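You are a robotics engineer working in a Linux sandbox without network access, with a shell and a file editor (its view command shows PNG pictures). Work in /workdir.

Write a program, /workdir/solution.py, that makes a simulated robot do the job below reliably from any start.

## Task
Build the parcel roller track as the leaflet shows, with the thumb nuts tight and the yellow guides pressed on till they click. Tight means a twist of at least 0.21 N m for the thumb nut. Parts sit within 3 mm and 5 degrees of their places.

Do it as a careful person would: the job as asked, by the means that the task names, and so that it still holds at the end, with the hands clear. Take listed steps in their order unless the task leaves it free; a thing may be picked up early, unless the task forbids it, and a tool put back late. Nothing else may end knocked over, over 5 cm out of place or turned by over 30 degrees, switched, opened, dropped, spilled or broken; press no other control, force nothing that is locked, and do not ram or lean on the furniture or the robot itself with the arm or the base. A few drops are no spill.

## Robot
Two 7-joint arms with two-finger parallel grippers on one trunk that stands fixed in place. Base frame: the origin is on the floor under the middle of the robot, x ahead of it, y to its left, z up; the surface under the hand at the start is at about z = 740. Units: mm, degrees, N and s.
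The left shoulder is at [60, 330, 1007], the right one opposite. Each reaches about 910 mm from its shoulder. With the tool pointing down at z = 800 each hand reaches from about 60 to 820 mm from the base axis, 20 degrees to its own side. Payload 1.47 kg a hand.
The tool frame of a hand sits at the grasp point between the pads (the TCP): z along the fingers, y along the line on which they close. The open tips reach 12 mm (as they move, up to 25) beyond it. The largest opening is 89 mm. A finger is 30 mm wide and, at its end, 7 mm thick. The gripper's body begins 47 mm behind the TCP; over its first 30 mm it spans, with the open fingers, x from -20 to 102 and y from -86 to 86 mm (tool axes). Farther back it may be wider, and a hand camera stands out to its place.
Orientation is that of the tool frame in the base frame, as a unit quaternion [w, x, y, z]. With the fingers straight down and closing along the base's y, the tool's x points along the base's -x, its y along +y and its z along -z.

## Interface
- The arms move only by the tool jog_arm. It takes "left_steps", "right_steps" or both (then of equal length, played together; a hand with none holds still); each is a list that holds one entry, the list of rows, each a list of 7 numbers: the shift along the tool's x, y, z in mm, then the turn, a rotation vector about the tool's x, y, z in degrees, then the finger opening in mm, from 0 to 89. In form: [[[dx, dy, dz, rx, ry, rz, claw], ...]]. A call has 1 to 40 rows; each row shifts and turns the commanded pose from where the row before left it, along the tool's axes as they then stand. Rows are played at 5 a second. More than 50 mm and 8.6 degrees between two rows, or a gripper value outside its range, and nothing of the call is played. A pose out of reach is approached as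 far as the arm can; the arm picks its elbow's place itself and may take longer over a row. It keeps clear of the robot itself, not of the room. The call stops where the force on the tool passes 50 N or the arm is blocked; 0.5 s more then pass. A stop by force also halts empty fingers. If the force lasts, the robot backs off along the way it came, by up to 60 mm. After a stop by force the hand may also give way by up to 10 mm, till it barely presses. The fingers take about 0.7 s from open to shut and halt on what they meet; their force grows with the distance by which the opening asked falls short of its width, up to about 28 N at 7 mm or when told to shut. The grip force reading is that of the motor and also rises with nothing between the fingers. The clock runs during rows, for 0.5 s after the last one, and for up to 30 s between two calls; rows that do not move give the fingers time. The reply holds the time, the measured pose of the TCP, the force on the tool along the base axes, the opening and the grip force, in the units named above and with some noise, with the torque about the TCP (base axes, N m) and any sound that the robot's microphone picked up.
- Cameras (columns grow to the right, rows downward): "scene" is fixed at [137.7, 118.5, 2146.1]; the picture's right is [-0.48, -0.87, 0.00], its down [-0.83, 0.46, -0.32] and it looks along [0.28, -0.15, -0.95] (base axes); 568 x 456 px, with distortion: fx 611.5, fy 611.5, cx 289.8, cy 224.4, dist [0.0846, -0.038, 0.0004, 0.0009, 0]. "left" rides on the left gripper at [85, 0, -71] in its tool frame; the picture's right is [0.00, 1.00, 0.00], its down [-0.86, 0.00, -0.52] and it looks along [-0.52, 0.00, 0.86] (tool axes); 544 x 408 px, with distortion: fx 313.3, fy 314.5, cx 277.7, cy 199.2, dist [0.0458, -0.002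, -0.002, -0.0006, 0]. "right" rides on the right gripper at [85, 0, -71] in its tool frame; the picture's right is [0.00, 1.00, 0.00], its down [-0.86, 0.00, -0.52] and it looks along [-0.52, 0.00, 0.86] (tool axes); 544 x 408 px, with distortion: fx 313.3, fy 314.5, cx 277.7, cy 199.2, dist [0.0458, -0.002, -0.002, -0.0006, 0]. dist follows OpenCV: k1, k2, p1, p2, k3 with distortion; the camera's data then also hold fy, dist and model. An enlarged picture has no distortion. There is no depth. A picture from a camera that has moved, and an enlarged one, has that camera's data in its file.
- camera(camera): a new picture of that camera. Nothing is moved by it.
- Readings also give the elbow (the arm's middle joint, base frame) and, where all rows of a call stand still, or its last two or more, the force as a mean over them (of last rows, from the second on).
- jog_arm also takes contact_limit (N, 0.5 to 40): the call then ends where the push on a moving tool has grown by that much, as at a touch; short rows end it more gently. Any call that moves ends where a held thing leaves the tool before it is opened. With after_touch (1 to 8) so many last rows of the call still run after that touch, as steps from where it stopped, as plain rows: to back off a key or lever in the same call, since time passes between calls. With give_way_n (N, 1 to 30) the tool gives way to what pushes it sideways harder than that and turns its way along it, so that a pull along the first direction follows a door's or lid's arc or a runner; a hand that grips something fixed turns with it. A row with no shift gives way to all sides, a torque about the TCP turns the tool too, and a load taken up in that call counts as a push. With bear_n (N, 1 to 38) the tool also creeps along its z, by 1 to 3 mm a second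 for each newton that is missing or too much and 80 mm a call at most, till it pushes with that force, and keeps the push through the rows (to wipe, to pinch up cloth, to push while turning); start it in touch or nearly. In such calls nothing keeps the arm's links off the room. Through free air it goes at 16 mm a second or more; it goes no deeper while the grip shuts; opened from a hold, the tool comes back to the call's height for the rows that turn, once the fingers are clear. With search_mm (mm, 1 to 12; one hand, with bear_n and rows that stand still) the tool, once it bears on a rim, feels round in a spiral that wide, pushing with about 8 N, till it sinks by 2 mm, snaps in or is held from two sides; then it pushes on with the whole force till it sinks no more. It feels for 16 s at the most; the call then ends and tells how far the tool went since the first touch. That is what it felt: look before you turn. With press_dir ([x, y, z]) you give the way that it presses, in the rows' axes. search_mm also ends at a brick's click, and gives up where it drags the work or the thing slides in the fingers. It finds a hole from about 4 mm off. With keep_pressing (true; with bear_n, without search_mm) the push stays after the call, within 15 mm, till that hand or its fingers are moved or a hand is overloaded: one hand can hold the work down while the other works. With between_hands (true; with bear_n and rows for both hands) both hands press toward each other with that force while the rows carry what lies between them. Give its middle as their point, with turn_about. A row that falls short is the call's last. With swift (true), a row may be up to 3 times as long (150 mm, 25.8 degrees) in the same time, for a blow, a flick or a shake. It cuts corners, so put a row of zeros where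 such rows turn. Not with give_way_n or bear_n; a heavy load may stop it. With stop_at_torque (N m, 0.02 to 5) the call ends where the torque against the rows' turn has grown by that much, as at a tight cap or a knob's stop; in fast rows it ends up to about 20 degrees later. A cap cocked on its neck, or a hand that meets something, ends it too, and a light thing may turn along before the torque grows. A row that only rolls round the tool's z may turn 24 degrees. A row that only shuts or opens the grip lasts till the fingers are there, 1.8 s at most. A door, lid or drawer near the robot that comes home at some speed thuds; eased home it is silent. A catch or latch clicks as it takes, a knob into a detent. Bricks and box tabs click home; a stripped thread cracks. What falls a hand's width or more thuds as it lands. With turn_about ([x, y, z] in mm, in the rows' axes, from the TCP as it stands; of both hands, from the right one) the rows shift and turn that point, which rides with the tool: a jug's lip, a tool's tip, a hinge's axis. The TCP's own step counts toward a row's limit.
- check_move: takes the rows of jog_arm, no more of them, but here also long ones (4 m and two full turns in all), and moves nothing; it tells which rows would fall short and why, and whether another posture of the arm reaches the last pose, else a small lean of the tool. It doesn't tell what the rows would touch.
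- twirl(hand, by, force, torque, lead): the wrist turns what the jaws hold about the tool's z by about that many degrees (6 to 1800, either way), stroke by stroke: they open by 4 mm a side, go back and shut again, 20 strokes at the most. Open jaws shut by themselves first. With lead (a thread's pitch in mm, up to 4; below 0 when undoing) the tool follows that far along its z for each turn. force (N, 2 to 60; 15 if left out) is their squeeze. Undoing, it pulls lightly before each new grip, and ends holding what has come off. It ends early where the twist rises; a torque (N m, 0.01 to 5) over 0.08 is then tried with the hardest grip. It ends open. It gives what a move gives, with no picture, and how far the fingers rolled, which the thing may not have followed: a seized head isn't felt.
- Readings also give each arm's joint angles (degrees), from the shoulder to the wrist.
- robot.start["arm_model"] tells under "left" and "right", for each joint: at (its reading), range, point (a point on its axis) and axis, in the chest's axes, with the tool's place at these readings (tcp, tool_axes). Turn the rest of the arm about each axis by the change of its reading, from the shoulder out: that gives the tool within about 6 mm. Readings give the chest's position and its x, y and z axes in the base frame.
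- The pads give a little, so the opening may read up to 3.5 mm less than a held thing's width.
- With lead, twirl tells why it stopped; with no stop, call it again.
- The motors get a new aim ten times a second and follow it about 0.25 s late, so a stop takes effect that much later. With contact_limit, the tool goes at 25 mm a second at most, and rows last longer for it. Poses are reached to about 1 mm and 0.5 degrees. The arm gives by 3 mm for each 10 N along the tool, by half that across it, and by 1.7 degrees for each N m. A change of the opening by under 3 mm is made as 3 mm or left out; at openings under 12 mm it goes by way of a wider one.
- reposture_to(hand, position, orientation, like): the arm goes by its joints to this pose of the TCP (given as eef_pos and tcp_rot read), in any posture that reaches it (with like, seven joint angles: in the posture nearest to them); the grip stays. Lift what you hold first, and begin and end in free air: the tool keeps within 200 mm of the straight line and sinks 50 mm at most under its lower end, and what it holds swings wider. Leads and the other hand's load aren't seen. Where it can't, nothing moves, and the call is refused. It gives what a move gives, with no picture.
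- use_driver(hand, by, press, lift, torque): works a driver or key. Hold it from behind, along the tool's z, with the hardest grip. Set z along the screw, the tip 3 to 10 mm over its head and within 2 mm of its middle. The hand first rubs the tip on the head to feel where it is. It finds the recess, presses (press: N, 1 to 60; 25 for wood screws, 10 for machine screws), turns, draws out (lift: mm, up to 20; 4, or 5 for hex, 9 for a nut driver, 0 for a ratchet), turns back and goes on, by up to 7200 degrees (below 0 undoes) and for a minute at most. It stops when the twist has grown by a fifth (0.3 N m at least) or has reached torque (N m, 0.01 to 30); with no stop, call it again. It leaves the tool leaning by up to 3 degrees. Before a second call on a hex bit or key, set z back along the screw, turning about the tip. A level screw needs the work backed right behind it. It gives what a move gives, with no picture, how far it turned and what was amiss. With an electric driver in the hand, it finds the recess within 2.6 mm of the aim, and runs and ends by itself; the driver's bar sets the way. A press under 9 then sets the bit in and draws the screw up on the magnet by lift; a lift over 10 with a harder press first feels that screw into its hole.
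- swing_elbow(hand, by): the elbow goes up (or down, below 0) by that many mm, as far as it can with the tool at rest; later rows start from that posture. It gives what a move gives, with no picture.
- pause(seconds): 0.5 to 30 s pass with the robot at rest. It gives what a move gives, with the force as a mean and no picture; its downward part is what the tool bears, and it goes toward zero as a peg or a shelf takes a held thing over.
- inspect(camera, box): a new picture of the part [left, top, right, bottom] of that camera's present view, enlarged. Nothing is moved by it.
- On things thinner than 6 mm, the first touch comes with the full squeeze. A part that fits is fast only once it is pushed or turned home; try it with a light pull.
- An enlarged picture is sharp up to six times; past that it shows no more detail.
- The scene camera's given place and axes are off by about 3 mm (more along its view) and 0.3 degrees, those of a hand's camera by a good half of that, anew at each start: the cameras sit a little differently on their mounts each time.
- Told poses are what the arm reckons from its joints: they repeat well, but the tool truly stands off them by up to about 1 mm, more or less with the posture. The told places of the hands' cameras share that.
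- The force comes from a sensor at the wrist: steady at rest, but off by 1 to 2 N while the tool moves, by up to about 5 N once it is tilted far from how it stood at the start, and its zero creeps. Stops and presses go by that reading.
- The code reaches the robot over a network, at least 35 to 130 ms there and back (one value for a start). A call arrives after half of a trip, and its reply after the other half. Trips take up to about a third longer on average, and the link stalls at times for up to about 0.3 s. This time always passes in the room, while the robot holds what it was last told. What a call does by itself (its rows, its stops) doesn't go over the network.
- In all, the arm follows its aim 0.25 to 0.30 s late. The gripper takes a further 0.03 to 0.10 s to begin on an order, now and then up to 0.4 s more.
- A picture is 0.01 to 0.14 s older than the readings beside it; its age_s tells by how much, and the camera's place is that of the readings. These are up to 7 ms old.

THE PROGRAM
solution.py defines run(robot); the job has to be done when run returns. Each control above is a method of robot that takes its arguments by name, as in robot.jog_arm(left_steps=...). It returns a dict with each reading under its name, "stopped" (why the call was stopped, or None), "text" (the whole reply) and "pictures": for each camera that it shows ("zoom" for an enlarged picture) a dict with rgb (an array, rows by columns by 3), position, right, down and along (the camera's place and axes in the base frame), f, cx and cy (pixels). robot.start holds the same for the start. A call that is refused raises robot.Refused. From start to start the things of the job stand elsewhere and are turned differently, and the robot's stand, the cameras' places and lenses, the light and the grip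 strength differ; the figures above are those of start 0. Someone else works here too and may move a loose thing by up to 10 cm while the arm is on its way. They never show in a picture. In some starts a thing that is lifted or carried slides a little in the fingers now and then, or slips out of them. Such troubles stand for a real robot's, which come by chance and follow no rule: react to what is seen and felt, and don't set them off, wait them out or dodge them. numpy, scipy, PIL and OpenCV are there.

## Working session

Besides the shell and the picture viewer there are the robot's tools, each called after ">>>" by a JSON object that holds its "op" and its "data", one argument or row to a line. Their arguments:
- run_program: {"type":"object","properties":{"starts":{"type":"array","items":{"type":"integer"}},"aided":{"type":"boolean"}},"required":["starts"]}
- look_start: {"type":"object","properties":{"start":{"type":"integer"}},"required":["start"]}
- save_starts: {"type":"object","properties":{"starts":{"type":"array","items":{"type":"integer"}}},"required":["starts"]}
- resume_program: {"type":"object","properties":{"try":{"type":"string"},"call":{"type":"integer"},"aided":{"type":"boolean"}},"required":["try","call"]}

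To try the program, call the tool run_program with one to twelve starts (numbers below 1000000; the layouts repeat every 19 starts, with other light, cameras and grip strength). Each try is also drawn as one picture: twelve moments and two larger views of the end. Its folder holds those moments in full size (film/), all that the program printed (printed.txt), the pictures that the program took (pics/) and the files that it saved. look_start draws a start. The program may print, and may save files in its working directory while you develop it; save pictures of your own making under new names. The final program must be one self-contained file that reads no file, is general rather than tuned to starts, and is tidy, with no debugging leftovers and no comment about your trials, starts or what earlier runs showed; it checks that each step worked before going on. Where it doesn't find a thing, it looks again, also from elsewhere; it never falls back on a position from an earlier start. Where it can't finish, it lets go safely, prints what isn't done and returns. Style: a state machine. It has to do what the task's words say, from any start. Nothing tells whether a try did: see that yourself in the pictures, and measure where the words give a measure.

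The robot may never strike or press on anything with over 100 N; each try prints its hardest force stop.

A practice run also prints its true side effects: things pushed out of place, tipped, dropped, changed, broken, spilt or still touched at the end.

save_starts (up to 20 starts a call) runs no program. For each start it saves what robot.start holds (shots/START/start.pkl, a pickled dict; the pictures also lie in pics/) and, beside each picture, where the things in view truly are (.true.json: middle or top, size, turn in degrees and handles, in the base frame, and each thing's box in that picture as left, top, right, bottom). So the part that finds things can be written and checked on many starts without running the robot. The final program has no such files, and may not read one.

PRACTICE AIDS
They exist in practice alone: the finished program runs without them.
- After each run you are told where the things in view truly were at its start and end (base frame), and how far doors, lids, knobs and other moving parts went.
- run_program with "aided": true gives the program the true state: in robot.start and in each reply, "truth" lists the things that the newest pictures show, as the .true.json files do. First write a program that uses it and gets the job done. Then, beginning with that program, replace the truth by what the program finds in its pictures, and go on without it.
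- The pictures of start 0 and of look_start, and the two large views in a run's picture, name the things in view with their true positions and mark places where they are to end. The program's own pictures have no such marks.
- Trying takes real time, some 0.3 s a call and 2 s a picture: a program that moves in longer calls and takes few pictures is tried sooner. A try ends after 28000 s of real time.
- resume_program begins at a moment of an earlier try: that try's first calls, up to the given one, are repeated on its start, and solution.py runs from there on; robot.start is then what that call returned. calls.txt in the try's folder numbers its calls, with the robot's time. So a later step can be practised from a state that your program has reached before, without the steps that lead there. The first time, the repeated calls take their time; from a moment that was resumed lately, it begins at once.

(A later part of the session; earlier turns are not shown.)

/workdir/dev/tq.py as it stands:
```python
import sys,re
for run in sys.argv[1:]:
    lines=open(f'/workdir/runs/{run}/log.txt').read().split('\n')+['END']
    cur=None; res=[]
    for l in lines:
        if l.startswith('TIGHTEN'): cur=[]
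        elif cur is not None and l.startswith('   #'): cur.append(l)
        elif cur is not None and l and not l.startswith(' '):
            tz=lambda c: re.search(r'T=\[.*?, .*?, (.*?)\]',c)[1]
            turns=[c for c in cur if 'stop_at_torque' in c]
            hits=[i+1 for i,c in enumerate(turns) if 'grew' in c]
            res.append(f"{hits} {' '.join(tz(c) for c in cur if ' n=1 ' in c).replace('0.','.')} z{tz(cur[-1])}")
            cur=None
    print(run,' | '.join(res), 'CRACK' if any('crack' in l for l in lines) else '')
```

View /workdir/runs/043_start400/film.png

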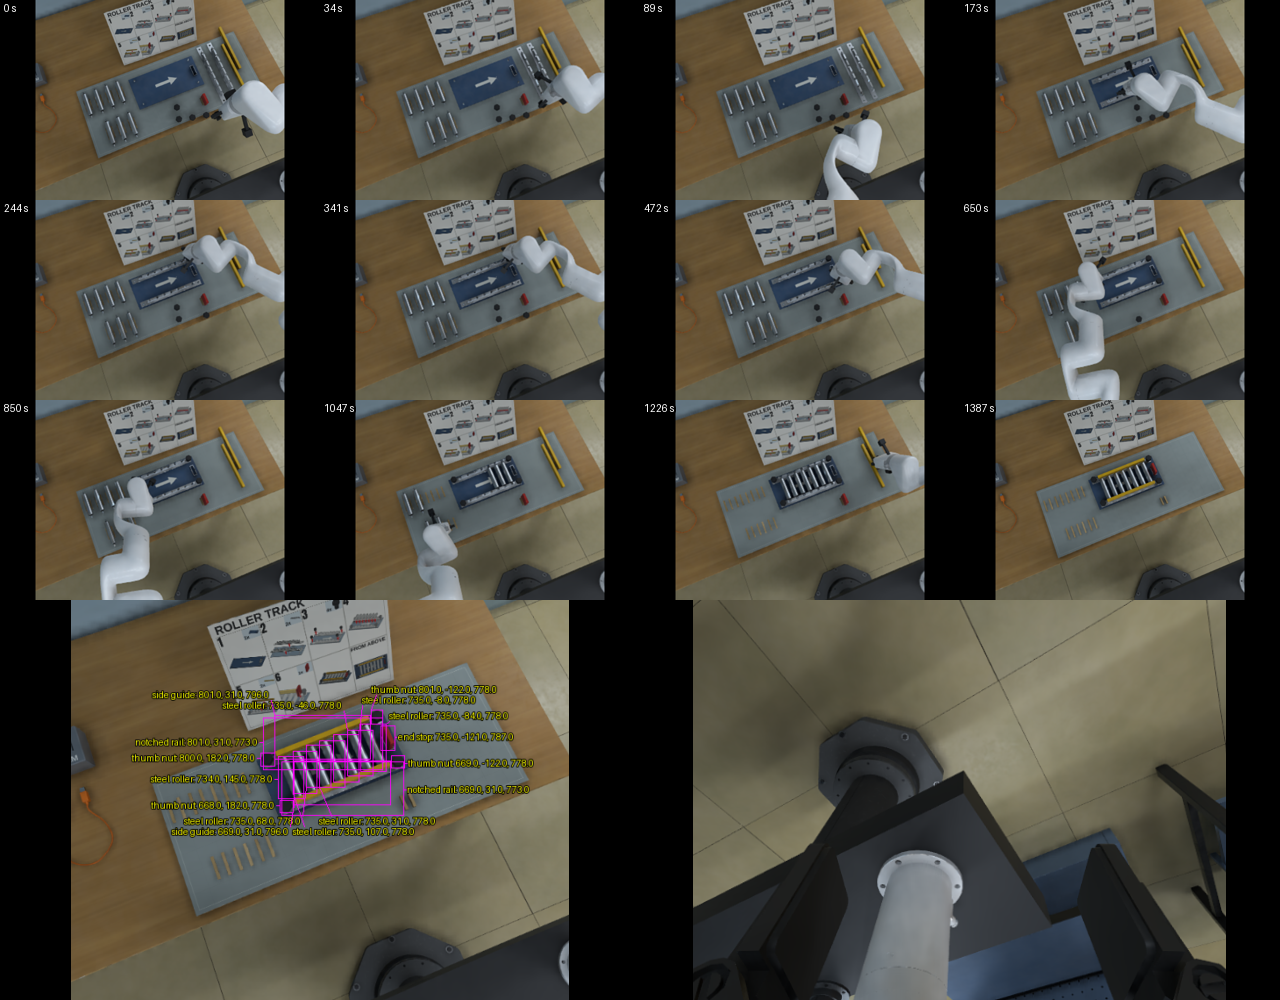

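>>> {"op": "run_program", "data": {
  "starts": [412,413,414,415,416,417,418,419,420,421,422,423]
}}

```text
start 412: the program ran to its end; ended at 1289 s after 668 calls; force stops 0; side effects: none; picture: runs/044_start412/film.png
truly, at the start (base frame, mm): notched rail middle [635.0, -255.0, 766.0], turned 0.0 degrees; notched rail middle [635.0, -315.0, 766.0], turned 0.0 degrees; steel roller middle [723.0, 220.0, 761.0], turned -90.0 degrees; steel roller middle [547.0, 220.0, 761.0], turned -90.0 degrees; steel roller middle [723.0, 278.0, 761.0], turned -90.0 degrees; steel roller middle [547.0, 278.0, 761.0], turned -90.0 degrees; steel roller middle [723.0, 336.0, 761.0], turned -90.0 degrees; steel roller middle [547.0, 336.0, 761.0], turned -90.0 degrees; steel roller middle [723.0, 394.0, 761.0], turned -90.0 degrees; end stop middle [520.0, -160.0, 780.0], turned -90.0 degrees; side guide middle [635.0, -375.0, 759.0], turned 0.0 degrees; side guide middle [617.0, -458.0, 759.0], turned 165.0 degrees; thumb nut middle [465.0, 7.0, 767.0], turned 117.0 degrees; thumb nut middle [542.0, 62.0, 767.0], turned 62.0 degrees; thumb nut middle [471.0, -48.0, 767.0], turned 49.0 degrees; thumb nut middle [473.0, 139.0, 767.0], turned 99.0 degrees
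truly, at the end (base frame, mm): notched rail middle [750.0, -19.0, 773.0], turned 90.0 degrees; notched rail middle [619.0, -19.0, 773.0], turned 90.0 degrees; steel roller middle [684.0, -133.0, 778.0], turned -90.0 degrees; steel roller middle [685.0, -95.0, 778.0], turned -90.0 degrees; steel roller middle [685.0, -57.0, 778.0], turned -90.0 degrees; steel roller middle [684.0, -19.0, 778.0], turned -90.0 degrees; steel roller middle [685.0, 19.0, 778.0], turned -90.0 degrees; steel roller middle [685.0, 57.0, 778.0], turned -90.0 degrees; steel roller middle [685.0, 95.0, 778.0], turned -90.0 degrees; end stop middle [685.0, -171.0, 787.0], turned -90.0 degrees; side guide middle [750.0, -19.0, 796.0], turned -90.0 degrees; side guide middle [619.0, -19.0, 796.0], turned -90.0 degrees; thumb nut middle [619.0, -172.0, 778.0], turned 98.0 degrees; thumb nut middle [750.0, 132.0, 778.0], turned 40.0 degrees; thumb nut middle [751.0, -172.0, 778.0], turned 11.0 degrees; thumb nut middle [618.0, 132.0, 778.0], turned 71.0 degrees
t=1288 calls=668 pics=110 cpu=137 troubles=0 done=xxxxxxxxxxxxxxxx []

start 413: the program ran to its end; ended at 1388 s after 776 calls; force stops 0; side effects: none; picture: runs/044_start413/film.png
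truly, at the start (base frame, mm): notched rail middle [585.0, -305.0, 766.0], turned 0.0 degrees; notched rail middle [585.0, -365.0, 766.0], turned 0.0 degrees; steel roller middle [673.0, 170.0, 761.0], turned -90.0 degrees; steel roller middle [497.0, 170.0, 761.0], turned -90.0 degrees; steel roller middle [673.0, 228.0, 761.0], turned -90.0 degrees; steel roller middle [497.0, 228.0, 761.0], turned -90.0 degrees; steel roller middle [673.0, 286.0, 761.0], turned -90.0 degrees; steel roller middle [497.0, 286.0, 761.0], turned -90.0 degrees; steel roller middle [673.0, 344.0, 761.0], turned -90.0 degrees; end stop middle [470.0, -210.0, 780.0], turned -90.0 degrees; side guide middle [585.0, -425.0, 759.0], turned 0.0 degrees; side guide middle [499.0, -527.0, 759.0], turned 150.0 degrees; thumb nut middle [419.0, -81.0, 767.0], turned 133.0 degrees; thumb nut middle [506.0, -87.0, 767.0], turned -96.0 degrees; thumb nut middle [408.0, -14.0, 767.0], turned -45.0 degrees; thumb nut middle [518.0, -34.0, 767.0], turned 16.0 degrees
truly, at the end (base frame, mm): notched rail middle [570.0, -70.0, 773.0], turned 90.0 degrees; notched rail middle [702.0, -70.0, 773.0], turned 90.0 degrees; steel roller middle [635.0, -185.0, 778.0], turned -90.0 degrees; steel roller middle [635.0, -147.0, 778.0], turned -90.0 degrees; steel roller middle [636.0, -109.0, 778.0], turned -90.0 degrees; steel roller middle [635.0, -70.0, 778.0], turned -90.0 degrees; steel roller middle [636.0, -32.0, 778.0], turned -90.0 degrees; steel roller middle [635.0, 5.0, 778.0], turned -90.0 degrees; steel roller middle [636.0, 44.0, 778.0], turned 90.0 degrees; end stop middle [635.0, -222.0, 787.0], turned -90.0 degrees; side guide middle [702.0, -70.0, 796.0], turned -90.0 degrees; side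 guide middle [570.0, -70.0, 796.0], turned -90.0 degrees; thumb nut middle [569.0, -222.0, 778.0], turned 99.0 degrees; thumb nut middle [701.0, -222.0, 778.0], turned -108.0 degrees; thumb nut middle [569.0, 82.0, 778.0], turned -50.0 degrees; thumb nut middle [701.0, 82.0, 778.0], turned 6.0 degrees
Trouble in GRIP: the fingers met something on their way to the rail
Trouble in PLACE: the left arm stopped: stopped in row 4 (left hand): the held thing left the tool; the commanded pose is now the measured one
Trouble in PLACE: the left arm stopped: stopped in row 14 (left hand): the held thing left the tool; the commanded pose is now the measured one
t=1387 calls=776 pics=177 cpu=169 troubles=3 done=xxxxxxxxxxxxxxxx []

start 414: the program ran to its end; ended at 1331 s after 718 calls; force stops 0; side effects: none; picture: runs/044_start414/film.png
truly, at the start (base frame, mm): notched rail middle [635.0, -405.0, 766.0], turned 0.0 degrees; notched rail middle [635.0, -465.0, 766.0], turned 0.0 degrees; steel roller middle [723.0, 70.0, 761.0], turned -90.0 degrees; steel roller middle [547.0, 70.0, 761.0], turned -90.0 degrees; steel roller middle [723.0, 128.0, 761.0], turned -90.0 degrees; steel roller middle [547.0, 128.0, 761.0], turned -90.0 degrees; steel roller middle [723.0, 186.0, 761.0], turned -90.0 degrees; steel roller middle [547.0, 186.0, 761.0], turned -90.0 degrees; steel roller middle [723.0, 244.0, 761.0], turned -90.0 degrees; end stop middle [520.0, -310.0, 780.0], turned -90.0 degrees; side guide middle [635.0, -525.0, 759.0], turned 0.0 degrees; side guide middle [657.0, -635.0, 758.0], turned -143.0 degrees; thumb nut middle [468.0, -180.0, 767.0], turned -173.0 degrees; thumb nut middle [559.0, -36.0, 767.0], turned 115.0 degrees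; thumb nut middle [553.0, -182.0, 767.0], turned -9.0 degrees; thumb nut middle [486.0, 13.0, 767.0], turned -135.0 degrees
truly, at the end (base frame, mm): notched rail middle [751.0, -170.0, 773.0], turned 90.0 degrees; notched rail middle [619.0, -169.0, 773.0], turned 90.0 degrees; steel roller middle [686.0, -284.0, 778.0], turned -90.0 degrees; steel roller middle [686.0, -246.0, 778.0], turned -90.0 degrees; steel roller middle [685.0, -208.0, 778.0], turned -90.0 degrees; steel roller middle [685.0, -169.0, 778.0], turned -90.0 degrees; steel roller middle [685.0, -132.0, 778.0], turned -90.0 degrees; steel roller middle [686.0, -94.0, 778.0], turned -90.0 degrees; steel roller middle [685.0, -56.0, 778.0], turned -90.0 degrees; end stop middle [685.0, -321.0, 787.0], turned -90.0 degrees; side guide middle [751.0, -170.0, 796.0], turned -90.0 degrees; side guide middle [619.0, -169.0, 796.0], turned -90.0 degrees; thumb nut middle [619.0, -322.0, 778.0], turned 158.0 degrees; thumb nut middle [751.0, -18.0, 778.0], turned 71.0 degrees; thumb nut middle [751.0, -322.0, 778.0], turned -53.0 degrees; thumb nut middle [619.0, -18.0, 778.0], turned -171.0 degrees
Trouble in PLACE: the right arm stopped: stopped in row 6 (right hand): the held thing left the tool; the commanded pose is now the measured one
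t=1331 calls=718 pics=149 cpu=135 troubles=1 done=xxxxxxxxxxxxxxxx []

start 415: the program ran to its end; ended at 1339 s after 733 calls; force stops 0; side effects: none; picture: runs/044_start415/film.png
truly, at the start (base frame, mm): notched rail middle [583.0, -566.0, 766.0], turned 179.0 degrees; notched rail middle [638.0, -416.0, 766.0], turned -176.0 degrees; steel roller middle [673.0, 120.0, 761.0], turned -90.0 degrees; steel roller middle [497.0, 120.0, 761.0], turned -90.0 degrees; steel roller middle [673.0, 178.0, 761.0], turned -90.0 degrees; steel roller middle [497.0, 178.0, 761.0], turned -90.0 degrees; steel roller middle [673.0, 236.0, 761.0], turned -90.0 degrees; steel roller middle [497.0, 236.0, 761.0], turned -90.0 degrees; steel roller middle [673.0, 294.0, 761.0], turned -90.0 degrees; end stop middle [470.0, -260.0, 780.0], turned -90.0 degrees; side guide middle [585.0, -475.0, 759.0], turned 0.0 degrees; side guide middle [585.0, -527.0, 759.0], turned 0.0 degrees; thumb nut middle [411.0, 60.0, 767.0], turned -132.0 degrees; thumb nut middle [480.0, -328.0, 767.0], turned -159.0 degrees; thumb nut middle [407.0, -156.0, 767.0], turned -136.0 degrees; thumb nut middle [414.0, -58.0, 767.0], turned -61.0 degrees
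truly, at the end (base frame, mm): notched rail middle [568.0, -119.0, 773.0], turned -90.0 degrees; notched rail middle [700.0, -120.0, 773.0], turned -90.0 degrees; steel roller middle [635.0, -234.0, 778.0], turned -90.0 degrees; steel roller middle [635.0, -196.0, 778.0], turned -90.0 degrees; steel roller middle [635.0, -158.0, 778.0], turned -90.0 degrees; steel roller middle [635.0, -5.0, 778.0], turned -90.0 degrees; steel roller middle [634.0, -120.0, 778.0], turned -90.0 degrees; steel roller middle [634.0, -82.0, 778.0], turned -90.0 degrees; steel roller middle [634.0, -44.0, 778.0], turned -90.0 degrees; end stop middle [634.0, -271.0, 787.0], turned -90.0 degrees; side guide middle [700.0, -120.0, 796.0], turned -90.0 degrees; side guide middle [568.0, -119.0, 796.0], turned 90.0 degrees; thumb nut middle [700.0, 32.0, 778.0], turned -143.0 degrees; thumb nut middle [700.0, -272.0, 778.0], turned -170.0 degrees; thumb nut middle [568.0, -272.0, 778.0], turned -171.0 degrees; thumb nut middle [568.0, 32.0, 778.0], turned -83.0 degrees
t=1339 calls=733 pics=150 cpu=132 troubles=0 done=xxxxxxxxxxxxxxxx []

start 416: the program ran to its end; ended at 1342 s after 698 calls; force stops 0; side effects: none; picture: runs/044_start416/film.png
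truly, at the start (base frame, mm): notched rail middle [635.0, -355.0, 766.0], turned 0.0 degrees; notched rail middle [635.0, -415.0, 766.0], turned 0.0 degrees; steel roller middle [723.0, 120.0, 761.0], turned -90.0 degrees; steel roller middle [547.0, 120.0, 761.0], turned -90.0 degrees; steel roller middle [723.0, 178.0, 761.0], turned -90.0 degrees; steel roller middle [547.0, 178.0, 761.0], turned -90.0 degrees; steel roller middle [723.0, 236.0, 761.0], turned -90.0 degrees; steel roller middle [547.0, 236.0, 761.0], turned -90.0 degrees; steel roller middle [723.0, 294.0, 761.0], turned -90.0 degrees; end stop middle [520.0, -260.0, 780.0], turned -90.0 degrees; side guide middle [635.0, -475.0, 759.0], turned 0.0 degrees; side guide middle [617.0, -557.0, 759.0], turned 3.0 degrees; thumb nut middle [544.0, -178.0, 767.0], turned 177.0 degrees; thumb nut middle [535.0, -91.0, 767.0], turned 39.0 degrees; thumb nut middle [470.0, -199.0, 767.0], turned 71.0 degrees; thumb nut middle [461.0, -86.0, 767.0], turned 16.0 degrees
truly, at the end (base frame, mm): notched rail middle [750.0, -119.0, 773.0], turned 90.0 degrees; notched rail middle [618.0, -119.0, 773.0], turned 90.0 degrees; steel roller middle [684.0, -233.0, 778.0], turned -90.0 degrees; steel roller middle [684.0, -5.0, 778.0], turned -90.0 degrees; steel roller middle [685.0, -195.0, 778.0], turned -90.0 degrees; steel roller middle [685.0, -157.0, 778.0], turned -90.0 degrees; steel roller middle [684.0, -119.0, 778.0], turned -90.0 degrees; steel roller middle [684.0, -81.0, 778.0], turned -90.0 degrees; steel roller middle [684.0, -43.0, 778.0], turned -90.0 degrees; end stop middle [685.0, -271.0, 787.0], turned -90.0 degrees; side guide middle [750.0, -119.0, 796.0], turned -90.0 degrees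; side guide middle [618.0, -119.0, 796.0], turned 90.0 degrees; thumb nut middle [751.0, -271.0, 778.0], turned 160.0 degrees; thumb nut middle [750.0, 33.0, 778.0], turned 22.0 degrees; thumb nut middle [619.0, -271.0, 778.0], turned 38.0 degrees; thumb nut middle [618.0, 33.0, 778.0], turned 9.0 degrees
t=1342 calls=698 pics=128 cpu=136 troubles=0 done=xxxxxxxxxxxxxxxx []

start 417: the program ran to its end; ended at 1378 s after 746 calls; force stops 0; side effects: none; picture: runs/044_start417/film.png
truly, at the start (base frame, mm): notched rail middle [635.0, -305.0, 766.0], turned 0.0 degrees; notched rail middle [635.0, -365.0, 766.0], turned 0.0 degrees; steel roller middle [723.0, 170.0, 761.0], turned -90.0 degrees; steel roller middle [547.0, 170.0, 761.0], turned -90.0 degrees; steel roller middle [723.0, 228.0, 761.0], turned -90.0 degrees; steel roller middle [547.0, 228.0, 761.0], turned -90.0 degrees; steel roller middle [723.0, 286.0, 761.0], turned -90.0 degrees; steel roller middle [547.0, 286.0, 761.0], turned -90.0 degrees; steel roller middle [723.0, 344.0, 761.0], turned -90.0 degrees; end stop middle [520.0, -210.0, 780.0], turned -90.0 degrees; side guide middle [635.0, -425.0, 759.0], turned 0.0 degrees; side guide middle [648.0, -509.0, 759.0], turned 170.0 degrees; thumb nut middle [552.0, -74.0, 767.0], turned -133.0 degrees; thumb nut middle [478.0, -252.0, 767.0], turned -94.0 degrees; thumb nut middle [446.0, -203.0, 758.0], turned 70.0 degrees; thumb nut middle [500.0, 22.0, 767.0], turned -86.0 degrees
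truly, at the end (base frame, mm): notched rail middle [750.0, -69.0, 773.0], turned 90.0 degrees; notched rail middle [619.0, -69.0, 773.0], turned 90.0 degrees; steel roller middle [685.0, -184.0, 778.0], turned -90.0 degrees; steel roller middle [684.0, -146.0, 778.0], turned -90.0 degrees; steel roller middle [684.0, -107.0, 778.0], turned -90.0 degrees; steel roller middle [685.0, -69.0, 778.0], turned -90.0 degrees; steel roller middle [684.0, -32.0, 778.0], turned -90.0 degrees; steel roller middle [684.0, 7.0, 778.0], turned -90.0 degrees; steel roller middle [684.0, 45.0, 778.0], turned -90.0 degrees; end stop middle [685.0, -221.0, 787.0], turned -90.0 degrees; side guide middle [750.0, -69.0, 796.0], turned -90.0 degrees; side guide middle [619.0, -69.0, 796.0], turned -90.0 degrees; thumb nut middle [618.0, 83.0, 778.0], turned -141.0 degrees; thumb nut middle [750.0, -221.0, 778.0], turned -113.0 degrees; thumb nut middle [618.0, -221.0, 778.0], turned 40.0 degrees; thumb nut middle [750.0, 83.0, 778.0], turned -110.0 degrees
t=1378 calls=746 pics=168 cpu=146 troubles=0 done=xxxxxxxxxxxxxxxx []

start 418: the program ran to its end; ended at 1246 s after 661 calls; force stops 0; side effects: none; picture: runs/044_start418/film.png
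truly, at the start (base frame, mm): notched rail middle [585.0, -355.0, 766.0], turned 0.0 degrees; notched rail middle [585.0, -415.0, 766.0], turned 0.0 degrees; steel roller middle [673.0, 120.0, 761.0], turned -90.0 degrees; steel roller middle [497.0, 120.0, 761.0], turned -90.0 degrees; steel roller middle [673.0, 178.0, 761.0], turned -90.0 degrees; steel roller middle [497.0, 178.0, 761.0], turned -90.0 degrees; steel roller middle [673.0, 236.0, 761.0], turned -90.0 degrees; steel roller middle [497.0, 236.0, 761.0], turned -90.0 degrees; steel roller middle [673.0, 294.0, 761.0], turned -90.0 degrees; end stop middle [470.0, -260.0, 780.0], turned -90.0 degrees; side guide middle [585.0, -475.0, 759.0], turned 0.0 degrees; side guide middle [532.0, -561.0, 759.0], turned -154.0 degrees; thumb nut middle [513.0, -78.0, 767.0], turned 110.0 degrees; thumb nut middle [407.0, -180.0, 767.0], turned 92.0 degrees; thumb nut middle [411.0, 3.0, 767.0], turned -49.0 degrees; thumb nut middle [494.0, -211.0, 767.0], turned -84.0 degrees
truly, at the end (base frame, mm): notched rail middle [701.0, -119.0, 773.0], turned 90.0 degrees; notched rail middle [569.0, -120.0, 773.0], turned 90.0 degrees; steel roller middle [635.0, -234.0, 778.0], turned -90.0 degrees; steel roller middle [636.0, -195.0, 778.0], turned -90.0 degrees; steel roller middle [635.0, -158.0, 778.0], turned -90.0 degrees; steel roller middle [634.0, -119.0, 778.0], turned -90.0 degrees; steel roller middle [634.0, -81.0, 778.0], turned -90.0 degrees; steel roller middle [634.0, -44.0, 778.0], turned -90.0 degrees; steel roller middle [634.0, -5.0, 778.0], turned -90.0 degrees; end stop middle [636.0, -272.0, 787.0], turned -90.0 degrees; side guide middle [701.0, -119.0, 796.0], turned -90.0 degrees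; side guide middle [569.0, -120.0, 796.0], turned -90.0 degrees; thumb nut middle [700.0, 33.0, 778.0], turned 98.0 degrees; thumb nut middle [569.0, -272.0, 778.0], turned 68.0 degrees; thumb nut middle [568.0, 32.0, 778.0], turned -50.0 degrees; thumb nut middle [701.0, -271.0, 778.0], turned -110.0 degrees
t=1246 calls=661 pics=106 cpu=115 troubles=0 done=xxxxxxxxxxxxxxxx []

start 419: the program ran to its end; ended at 1416 s after 769 calls; force stops 0; side effects: none; picture: runs/044_start419/film.png
truly, at the start (base frame, mm): notched rail middle [685.0, -205.0, 766.0], turned 0.0 degrees; notched rail middle [685.0, -265.0, 766.0], turned 0.0 degrees; steel roller middle [773.0, 270.0, 761.0], turned -90.0 degrees; steel roller middle [597.0, 270.0, 761.0], turned -90.0 degrees; steel roller middle [773.0, 328.0, 761.0], turned -90.0 degrees; steel roller middle [597.0, 328.0, 761.0], turned -90.0 degrees; steel roller middle [773.0, 386.0, 761.0], turned -90.0 degrees; steel roller middle [597.0, 386.0, 761.0], turned -90.0 degrees; steel roller middle [773.0, 444.0, 761.0], turned -90.0 degrees; end stop middle [570.0, -110.0, 780.0], turned -90.0 degrees; side guide middle [685.0, -325.0, 759.0], turned 0.0 degrees; side guide middle [782.0, -353.0, 759.0], turned 180.0 degrees; thumb nut middle [586.0, 34.0, 767.0], turned 4.0 degrees; thumb nut middle [496.0, -87.0, 758.0], turned -170.0 degrees; thumb nut middle [528.0, 48.0, 767.0], turned 173.0 degrees; thumb nut middle [510.0, -17.0, 767.0], turned -161.0 degrees
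truly, at the end (base frame, mm): notched rail middle [800.0, 31.0, 773.0], turned -90.0 degrees; notched rail middle [668.0, 31.0, 773.0], turned 90.0 degrees; steel roller middle [735.0, -83.0, 778.0], turned -90.0 degrees; steel roller middle [734.0, -45.0, 778.0], turned -90.0 degrees; steel roller middle [735.0, -7.0, 778.0], turned -90.0 degrees; steel roller middle [735.0, 31.0, 778.0], turned -90.0 degrees; steel roller middle [734.0, 69.0, 778.0], turned -90.0 degrees; steel roller middle [734.0, 107.0, 778.0], turned -90.0 degrees; steel roller middle [734.0, 145.0, 778.0], turned -90.0 degrees; end stop middle [735.0, -121.0, 787.0], turned -90.0 degrees; side guide middle [668.0, 31.0, 796.0], turned -90.0 degrees; side guide middle [800.0, 31.0, 796.0], turned -90.0 degrees; thumb nut middle [800.0, 182.0, 778.0], turned -18.0 degrees; thumb nut middle [669.0, -122.0, 778.0], turned 159.0 degrees; thumb nut middle [668.0, 182.0, 778.0], turned 128.0 degrees; thumb nut middle [801.0, -122.0, 778.0], turned -166.0 degrees
Trouble in LOOK: the right arm fell short
Trouble in PLACE: the left arm stopped: stopped in row 12 (left hand): the held thing left the tool; the commanded pose is now the measured one
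Trouble in PLACE: the left arm stopped: stopped in row 5 (left hand): the held thing left the tool; the commanded pose is now the measured one
t=1416 calls=769 pics=173 cpu=156 troubles=3 done=xxxxxxxxxxxxxxxx []

start 420: the program ran to its end; ended at 1373 s after 733 calls; force stops 0; side effects: none; picture: runs/044_start420/film.png
truly, at the start (base frame, mm): notched rail middle [635.0, -305.0, 766.0], turned 0.0 degrees; notched rail middle [635.0, -365.0, 766.0], turned 0.0 degrees; steel roller middle [723.0, 170.0, 761.0], turned -90.0 degrees; steel roller middle [547.0, 170.0, 761.0], turned -90.0 degrees; steel roller middle [723.0, 228.0, 761.0], turned -90.0 degrees; steel roller middle [547.0, 228.0, 761.0], turned -90.0 degrees; steel roller middle [723.0, 286.0, 761.0], turned -90.0 degrees; steel roller middle [547.0, 286.0, 761.0], turned -90.0 degrees; steel roller middle [723.0, 344.0, 761.0], turned -90.0 degrees; end stop middle [520.0, -210.0, 780.0], turned -90.0 degrees; side guide middle [570.0, -414.0, 759.0], turned -178.0 degrees; side guide middle [613.0, -518.0, 759.0], turned 28.0 degrees; thumb nut middle [559.0, 65.0, 767.0], turned -136.0 degrees; thumb nut middle [464.0, -117.0, 767.0], turned -64.0 degrees; thumb nut middle [489.0, -60.0, 767.0], turned -152.0 degrees; thumb nut middle [544.0, -117.0, 767.0], turned -117.0 degrees
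truly, at the end (base frame, mm): notched rail middle [751.0, -68.0, 773.0], turned 90.0 degrees; notched rail middle [619.0, -69.0, 773.0], turned 90.0 degrees; steel roller middle [685.0, -183.0, 778.0], turned -90.0 degrees; steel roller middle [684.0, -145.0, 778.0], turned -90.0 degrees; steel roller middle [684.0, -106.0, 778.0], turned -90.0 degrees; steel roller middle [686.0, -69.0, 778.0], turned -90.0 degrees; steel roller middle [685.0, -30.0, 778.0], turned -90.0 degrees; steel roller middle [684.0, 8.0, 778.0], turned -90.0 degrees; steel roller middle [685.0, 45.0, 778.0], turned -90.0 degrees; end stop middle [686.0, -221.0, 787.0], turned -90.0 degrees; side guide middle [619.0, -69.0, 796.0], turned 90.0 degrees; side guide middle [751.0, -68.0, 796.0], turned 90.0 degrees; thumb nut middle [750.0, 83.0, 778.0], turned -172.0 degrees; thumb nut middle [619.0, -221.0, 778.0], turned -81.0 degrees; thumb nut middle [618.0, 83.0, 778.0], turned -171.0 degrees; thumb nut middle [751.0, -221.0, 778.0], turned -139.0 degrees
Trouble in PLACE: the right arm stopped: stopped in row 9 (right hand): the held thing left the tool; the commanded pose is now the measured one
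t=1373 calls=733 pics=135 cpu=131 troubles=1 done=xxxxxxxxxxxxxxxx []

start 421: the program ran to its end; ended at 1372 s after 737 calls; force stops 0; side effects: none; picture: runs/044_start421/film.png
truly, at the start (base frame, mm): notched rail middle [585.0, -205.0, 766.0], turned 0.0 degrees; notched rail middle [585.0, -265.0, 766.0], turned 0.0 degrees; steel roller middle [673.0, 270.0, 761.0], turned -90.0 degrees; steel roller middle [497.0, 270.0, 761.0], turned -90.0 degrees; steel roller middle [673.0, 328.0, 761.0], turned -90.0 degrees; steel roller middle [497.0, 328.0, 761.0], turned -90.0 degrees; steel roller middle [673.0, 386.0, 761.0], turned -90.0 degrees; steel roller middle [497.0, 386.0, 761.0], turned -90.0 degrees; steel roller middle [673.0, 444.0, 761.0], turned -90.0 degrees; end stop middle [470.0, -110.0, 780.0], turned -90.0 degrees; side guide middle [585.0, -325.0, 759.0], turned 0.0 degrees; side guide middle [518.0, -408.0, 759.0], turned -6.0 degrees; thumb nut middle [467.0, 207.0, 767.0], turned 167.0 degrees; thumb nut middle [517.0, 205.0, 767.0], turned -172.0 degrees; thumb nut middle [408.0, 26.0, 767.0], turned -130.0 degrees; thumb nut middle [437.0, 150.0, 767.0], turned 64.0 degrees
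truly, at the end (base frame, mm): notched rail middle [701.0, 31.0, 773.0], turned 90.0 degrees; notched rail middle [570.0, 31.0, 773.0], turned 90.0 degrees; steel roller middle [635.0, -83.0, 778.0], turned -90.0 degrees; steel roller middle [635.0, -45.0, 778.0], turned -90.0 degrees; steel roller middle [636.0, -7.0, 778.0], turned -90.0 degrees; steel roller middle [635.0, 31.0, 778.0], turned -90.0 degrees; steel roller middle [635.0, 69.0, 778.0], turned -90.0 degrees; steel roller middle [635.0, 107.0, 778.0], turned -90.0 degrees; steel roller middle [635.0, 145.0, 778.0], turned -90.0 degrees; end stop middle [635.0, -121.0, 787.0], turned -90.0 degrees; side guide middle [701.0, 31.0, 796.0], turned -90.0 degrees; side guide middle [570.0, 31.0, 796.0], turned 90.0 degrees; thumb nut middle [568.0, 182.0, 778.0], turned 127.0 degrees; thumb nut middle [700.0, 183.0, 778.0], turned 156.0 degrees; thumb nut middle [569.0, -122.0, 778.0], turned -173.0 degrees; thumb nut middle [701.0, -121.0, 778.0], turned 43.0 degrees
Trouble in LOOK: the rail is not where it seemed to be
t=1372 calls=737 pics=170 cpu=176 troubles=1 done=xxxxxxxxxxxxxxxx []

start 422: the program ran to its end; ended at 1345 s after 740 calls; force stops 0; side effects: none; picture: runs/044_start422/film.png
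truly, at the start (base frame, mm): notched rail middle [585.0, -305.0, 766.0], turned 0.0 degrees; notched rail middle [659.0, -372.0, 766.0], turned 2.0 degrees; steel roller middle [673.0, 170.0, 761.0], turned -90.0 degrees; steel roller middle [497.0, 170.0, 761.0], turned -90.0 degrees; steel roller middle [673.0, 228.0, 761.0], turned -90.0 degrees; steel roller middle [497.0, 228.0, 761.0], turned -90.0 degrees; steel roller middle [673.0, 286.0, 761.0], turned -90.0 degrees; steel roller middle [497.0, 286.0, 761.0], turned -90.0 degrees; steel roller middle [673.0, 344.0, 761.0], turned -90.0 degrees; end stop middle [470.0, -210.0, 780.0], turned -90.0 degrees; side guide middle [585.0, -425.0, 759.0], turned 0.0 degrees; side guide middle [566.0, -543.0, 747.0], turned 3.0 degrees; thumb nut middle [513.0, 119.0, 767.0], turned 65.0 degrees; thumb nut middle [407.0, 1.0, 767.0], turned 70.0 degrees; thumb nut middle [426.0, -71.0, 767.0], turned -87.0 degrees; thumb nut middle [503.0, -63.0, 767.0], turned -88.0 degrees
truly, at the end (base frame, mm): notched rail middle [568.0, -70.0, 773.0], turned 90.0 degrees; notched rail middle [701.0, -71.0, 773.0], turned 90.0 degrees; steel roller middle [635.0, -185.0, 778.0], turned -90.0 degrees; steel roller middle [635.0, -147.0, 778.0], turned -90.0 degrees; steel roller middle [635.0, -108.0, 778.0], turned -90.0 degrees; steel roller middle [634.0, 5.0, 778.0], turned -90.0 degrees; steel roller middle [635.0, 43.0, 778.0], turned -90.0 degrees; steel roller middle [634.0, -70.0, 778.0], turned -90.0 degrees; steel roller middle [634.0, -32.0, 778.0], turned -90.0 degrees; end stop middle [634.0, -222.0, 787.0], turned -90.0 degrees; side guide middle [701.0, -71.0, 796.0], turned -90.0 degrees; side guide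 middle [568.0, -70.0, 796.0], turned 90.0 degrees; thumb nut middle [700.0, 82.0, 778.0], turned 37.0 degrees; thumb nut middle [568.0, 82.0, 778.0], turned 67.0 degrees; thumb nut middle [568.0, -222.0, 778.0], turned -114.0 degrees; thumb nut middle [700.0, -222.0, 778.0], turned -110.0 degrees
t=1345 calls=740 pics=152 cpu=141 troubles=0 done=xxxxxxxxxxxxxxxx []

start 423: the program ran to its end; ended at 1337 s after 723 calls; force stops 0; side effects: none; picture: runs/044_start423/film.png
truly, at the start (base frame, mm): notched rail middle [535.0, -255.0, 766.0], turned 0.0 degrees; notched rail middle [535.0, -315.0, 766.0], turned 0.0 degrees; steel roller middle [623.0, 220.0, 761.0], turned -90.0 degrees; steel roller middle [447.0, 220.0, 761.0], turned -90.0 degrees; steel roller middle [623.0, 278.0, 761.0], turned -90.0 degrees; steel roller middle [447.0, 278.0, 761.0], turned -90.0 degrees; steel roller middle [623.0, 336.0, 761.0], turned -90.0 degrees; steel roller middle [447.0, 336.0, 761.0], turned -90.0 degrees; steel roller middle [623.0, 394.0, 761.0], turned -90.0 degrees; end stop middle [420.0, -160.0, 780.0], turned -90.0 degrees; side guide middle [535.0, -375.0, 759.0], turned 0.0 degrees; side guide middle [622.0, -476.0, 758.0], turned -15.0 degrees; thumb nut middle [416.0, 163.0, 767.0], turned 153.0 degrees; thumb nut middle [404.0, 99.0, 767.0], turned 61.0 degrees; thumb nut middle [360.0, -168.0, 767.0], turned 136.0 degrees; thumb nut middle [397.0, -7.0, 767.0], turned 143.0 degrees
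truly, at the end (base frame, mm): notched rail middle [650.0, -20.0, 773.0], turned 90.0 degrees; notched rail middle [518.0, -21.0, 773.0], turned 90.0 degrees; steel roller middle [584.0, -135.0, 778.0], turned -90.0 degrees; steel roller middle [584.0, -96.0, 778.0], turned -90.0 degrees; steel roller middle [584.0, -59.0, 778.0], turned -90.0 degrees; steel roller middle [584.0, -21.0, 778.0], turned -90.0 degrees; steel roller middle [584.0, 17.0, 778.0], turned -90.0 degrees; steel roller middle [584.0, 55.0, 778.0], turned -90.0 degrees; steel roller middle [584.0, 93.0, 778.0], turned -90.0 degrees; end stop middle [585.0, -172.0, 787.0], turned -90.0 degrees; side guide middle [518.0, -21.0, 796.0], turned 90.0 degrees; side guide middle [650.0, -20.0, 796.0], turned -90.0 degrees; thumb nut middle [650.0, 132.0, 778.0], turned 100.0 degrees; thumb nut middle [518.0, 132.0, 778.0], turned 40.0 degrees; thumb nut middle [519.0, -172.0, 778.0], turned 129.0 degrees; thumb nut middle [651.0, -172.0, 778.0], turned 101.0 degrees
Trouble in GRIP: the fingers shut to 0.0 mm on the thumb nut
t=1337 calls=723 pics=135 cpu=135 troubles=1 done=xxxxxxxxxxxxxxxx []
```

```bash
cd /workdir; python dev/tq.py $(ls runs | grep ^044_) | sed 's/ z[-0-9.]*//g' | cut -c1-150; grep -n -B5 -A3 "fell short" runs/044_start419/log.txt | cut -c1-230; grep -n -B16 -A3 "met something" runs/044_start413/log.txt | cut -c1-230
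```

```text
044_start412 [31] .33 .32 .4 | [32] .35 .23 .35 .41 | [31] .37 | [32] .32 .23 .4 
044_start413 [32] .27 .35 | [32] .34 | [32] .43 | [32] .37 
044_start414 [32] .36 | [32] .34 | [30] .34 | [32] .3 .2 .39 
044_start415 [32] .35 | [32] .36 | [32] .15 .18 .27 .35 .46 | [32] .34 .32 .33 .46 
044_start416 [32] .34 | [32] .31 .25 .28 .41 | [31] .06 .18 .11 .24 .27 .3 .33 .39 | [32] .33 
044_start417 [31] .34 .26 .34 .47 | [32] .36 .2 .37 | [31] -.08 .13 .22 .27 .36 | [32] .28 .18 .38 
044_start418 [32] .32 .22 .38 | [32] .34 .21 .34 .42 | [31] .36 .24 .34 .41 | [32] .36 
044_start419 [30] .34 | [32] .37 | [30] .27 .34 | [32] .35 
044_start420 [31] .33 .22 .36 | [32] .34 | [31] .09 .15 .19 .26 .32 .38 | [32] .36 
044_start421 [32] .25 .35 | [32] .38 | [32] .4 | [32] .33 .28 .27 .44 
044_start422 [32] .35 .29 .37 | [32] .39 | [32] .31 .22 .3 .46 | [32] .32 .27 .32 .42 
044_start423 [32] .24 .34 .38 | [32] .38 | [32] .29 .28 .38 | [32] .29 .31 .38 
225-   #179 t=339.5 jog_arm r n=2  p=[795.8, -124.4, 804.7] F=[-0.3, 0.6, 0.0] T=[-0.09, -0.04, -0.02] w=42.2  
226-CHOOSE call 179 t=340 cpu=46 slot 3 thumb nut
227-LOOK call 179 t=340 cpu=46 slot 4 thumb nut
228-  plan PLACE right cost 0.3 open 51 tool-in-part [0.0, 0.0, 29.9, 180.0, 0.0, 0.0] grip [496.2, -89.8, 788.4, 180.0, -0.0, 40.8] goal [667.8, -121.4, 785.2, 0.0, -0.0, 30.0] slack 217,71
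229-   #180 t=344.0 jog_arm r n=18  p=[476.2, -111.2, 869.6] F=[-0.2, 0.5, 0.0] T=[-0.07, -0.03, -0.02] w=88.4  
230:PRINT Trouble in LOOK: the right arm fell short
231-!! TROUBLE in LOOK
232-RECOVER call 180 t=344 cpu=46 slot 4 thumb nut
233-   #181 t=345.0 jog_arm r n=2  p=[476.4, -111.2, 869.7] F=[-0.2, 0.6, 0.0] T=[-0.08, -0.04, -0.01] w=88.4  
60-  found ---
61-CHOOSE call 61 t=60 cpu=24 slot 0 
62-LOOK call 61 t=60 cpu=24 slot 1 rail
63-  plan PLACE right cost 2.0 open 28 tool-in-part [0.0, 0.0, 17.3, 180.0, 0.0, 0.0] grip [584.6, -307.1, 783.3, -180.0, 0.0, 0.0] goal [701.8, -71.6, 773.3, -0.0, 0.0, 90.0] slack 191,24
64-   #62 t=81.3 reposture_to r n=0  p=[538.4, -291.9, 959.2] F=[-0.4, -0.5, -0.2] T=[0.07, -0.04, 0.0] w=88.9  
65-   #63 t=85.8 jog_arm r n=15  p=[584.7, -289.7, 922.4] F=[-0.1, 0.0, 0.2] T=[0.0, -0.02, 0.01] w=88.9  
66-   #64 camera right
67-  closely rail lie 0 match 0.63/252 [585.5, -305.2, 766.0, 0.0, -0.0, 0.1] from [585.5, -305.2, 766.0, 0.0, -0.0, 0.1]
68-APPROACH call 64 t=86 cpu=32 slot 1 rail
69-  plan PLACE right cost 1.5 open 28 tool-in-part [-0.0, 0.0, 17.3, 180.0, 0.0, 0.0] grip [585.5, -305.2, 783.3, -180.0, -0.0, 0.1] goal [701.8, -71.6, 773.3, -0.0, 0.0, 90.0] slack 190,24
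70-   #65 t=96.9 jog_arm r n=15  p=[585.2, -305.6, 847.5] F=[-0.1, 0.1, -0.1] T=[-0.02, -0.02, 0.0] w=27.5  
71-   #66 camera right
72-  closely rail lie 0 match 0.64/452 [585.5, -305.7, 766.0, -0.0, 0.0, 0.1] from [585.5, -305.9, 766.0, -0.0, 0.0, 0.1]
73-GRIP call 66 t=97 cpu=33 slot 1 rail
74-   #67 t=98.7 jog_arm r n=3  p=[585.4, -305.7, 812.6] F=[-0.2, 0.0, 0.2] T=[0.01, -0.03, 0.0] w=27.5  
75-   #68 t=100.4 jog_arm r n=8 {'contact_limit': 4.0} p=[585.8, -305.7, 800.3] F=[0.1, -0.1, 0.2] T=[0.02, 0.01, 0.01] w=27.5 stopped in row 5 (right hand): the force on the tool changed by as much as was asked; the commanded pos
76:PRINT Trouble in GRIP: the fingers met something on their way to the rail
77-!! TROUBLE in GRIP
78-RECOVER call 68 t=100 cpu=33 slot 1 rail
79-   #69 t=101.5 jog_arm r n=2  p=[586.1, -305.2, 801.1] F=[-0.2, 1.6, 2.0] T=[-0.01, 0.03, 0.0] w=33.7  
```

```bash
cd /workdir && cat dev/vt.py | head -70
```

```text
# helpers for looking at fits while developing
import sys,glob,json,pickle,os
src=''.join(open(f).read()+'\n\n' for f in sorted(glob.glob('/workdir/dev/src/*.py')))
open('/tmp/sol.py','w').write(src); sys.path.insert(0,'/tmp')
from sol import *
from PIL import Image
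np.set_printoptions(suppress=True,precision=2,linewidth=200)
BEDS={0:(635,-120),7:(635,-120),16:(635,-120),1:(735,30),2:(685,-70),10:(685,-70),11:(685,-70),18:(685,-70),3:(635,30),4:(635,-70),14:(635,-70),5:(585,-20),6:(685,-120),17:(685,-120),8:(685,-170),15:(685,-170),9:(585,-120),12:(635,-20),13:(685,-20)}
def load(path):
    d=json.load(open(path[:-4]+'.json')); d['rgb']=np.array(Image.open(path).convert('RGB')); return d
def draw(view,items,scale=2,crop=None,others=()):
    im=cv2.resize((255*(view.rgb/255)**0.7).astype(np.uint8),None,fx=scale,fy=scale,interpolation=cv2.INTER_CUBIC)
    im[cv2.resize(view.blind,im.shape[1::-1],interpolation=cv2.INTER_NEAREST)>0,2]=120
    allp=[]
    for shape,pose in items:
        o=view.outline(shape,pose,others)
        if not len(o.points): continue
        uv=o.pixels(pose); r=o.response(uv[:,None])[:,0]; allp.append(uv)
        for p,q in zip(uv,r):
            cv2.circle(im,tuple(int(v) for v in ((p+.5)*scale-.5)*16),12,(int(255*(1-q)),int(255*q),0),-1,cv2.LINE_AA,4)
    if crop and allp:
        a=np.vstack(allp); lo=np.maximum((a.min(0)-crop)*scale,0).astype(int); hi=((a.max(0)+crop)*scale).astype(int); im=im[lo[1]:hi[1],lo[0]:hi[0]]
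    return im
def sheet(ims,cols,out='/workdir/view/a.png',cell=None):
    if cell: ims=[cv2.resize(i,None,fx=min(cell[0]/i.shape[1],cell[1]/i.shape[0]),fy=min(cell[0]/i.shape[1],cell[1]/i.shape[0]),interpolation=cv2.INTER_AREA) for i in ims]
    W=max(i.shape[1] for i in ims);H=max(i.shape[0] for i in ims); M=np.zeros((H*((len(ims)+cols-1)//cols),W*cols,3),np.uint8)
    for k,i in enumerate(ims): M[k//cols*H:k//cols*H+i.shape[0],k%cols*W:k%cols*W+i.shape[1]]=i
    Image.fromarray(M).save(out)
def show(p): return np.r_[p[:3,3],Rotation.from_matrix(p[:3,:3]).as_euler('xyz',degrees=True)]
def unpack(d):
    v=View.__new__(View); v.pose=d['pose'].copy(); v.focus=d['focus']; v.centre=d['centre']; v.dist=d['dist']; v.blind=d['blind']
    v.rgb=cv2.GaussianBlur(d['raw'].astype(np.float32),(0,0),0.7) if 'raw' in d else d['rgb'].astype(np.float32); return v
def datas(): 
    for f in sorted(glob.glob('/workdir/runs/*/data.pkl')): yield int(f.split('start')[1].split('/')[0]),pickle.load(open(f,'rb'))
def truebed(s): return shift(*BEDS[s%19],756)@turn(z=-90)
KINDS=(RAIL,NUT,ROLLER,GUIDE,STOP)
NM={"rail":"notched rail","thumb nut":"thumb nut","roller":"steel roller","side guide":"side guide","end stop":"end stop"}
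import sol as _sol
_NAMED = {}
for _n, _k in dict(RAIL=RAIL, NUT=NUT, ROLLER=ROLLER, GUIDE=GUIDE, STOP=STOP).items():
    _NAMED[_n] = _k
    for _i, _l in enumerate(_k.lies):
        _NAMED[f"{_n}.{_i}"] = _l; _NAMED[f"{_n}.{_i}.shape"] = _l.shape
for _n in "BED ROOM CHOCKS Job Arm Table Slot Part Plan View Shape Solid State Fit".split(): _NAMED[_n] = getattr(_sol,_n)
def _vs(self,d): self.__dict__.update(d); self.rgb=self.rgb.astype(np.float32)
View.__setstate__=_vs
def snap(run,call):
    """the last snapshot made before that call"""
    fs=[f for f in glob.glob(f'/workdir/runs/{run}/snap/*.pkl') if int(os.path.basename(f)[:4])<call]
    order=[f"{int(l.split()[2]):04d}_{l.split()[0]}.pkl" for l in open(f'/workdir/runs/{run}/log.txt') if re.match(r'[A-Z_]+ call',l)]
    f=max(fs,key=lambda f:len(order)-order[::-1].index(os.path.basename(f)))
    class U(pickle.Unpickler):
        def persistent_load(self,key): return None if key=='robot' else _NAMED[key]
    job,*_=U(open(f,'rb')).load(); return job,State[os.path.basename(f)[5:-4]]
_looks={}
def looks(run):
    if run not in _looks:
        L=pickle.load(open(f'/workdir/runs/{run}/looks.pkl','rb'))
        files=sorted((f for f in glob.glob(f'/workdir/runs/{run}/pics/*.png') if not os.path.basename(f).startswith('000')),key=lambda f:int(os.path.basename(f).split('_')[0]))
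        skip=len(files)-max(l['pic'] for l in L) if len(files)<max(l['pic'] for l in L) else 0
        for l in L: l['file']=files[l['pic']-1+skip]
        _looks[run]={l['call']:l for l in L}
    return _looks[run]
def getview(run,call):
    l=looks(run)[call]; v=View(load(l['file'])); v.pose=l['pose']
    v.blind=v.mask([place(l['tool'],c) for c in finger_blocks(l['width'])]); v.tool=l['tool']; v.truth=l['truth']; return v
def scenes(run,cam='scene'):
    """the stitched scene views of a run, in order"""
    fs=sorted(glob.glob(f'/workdir/runs/{run}/pics/*.png'),key=lambda f:int(os.path.basename(f).split('_')[0])); out=[]
    for i,f in enumerate(fs):
```

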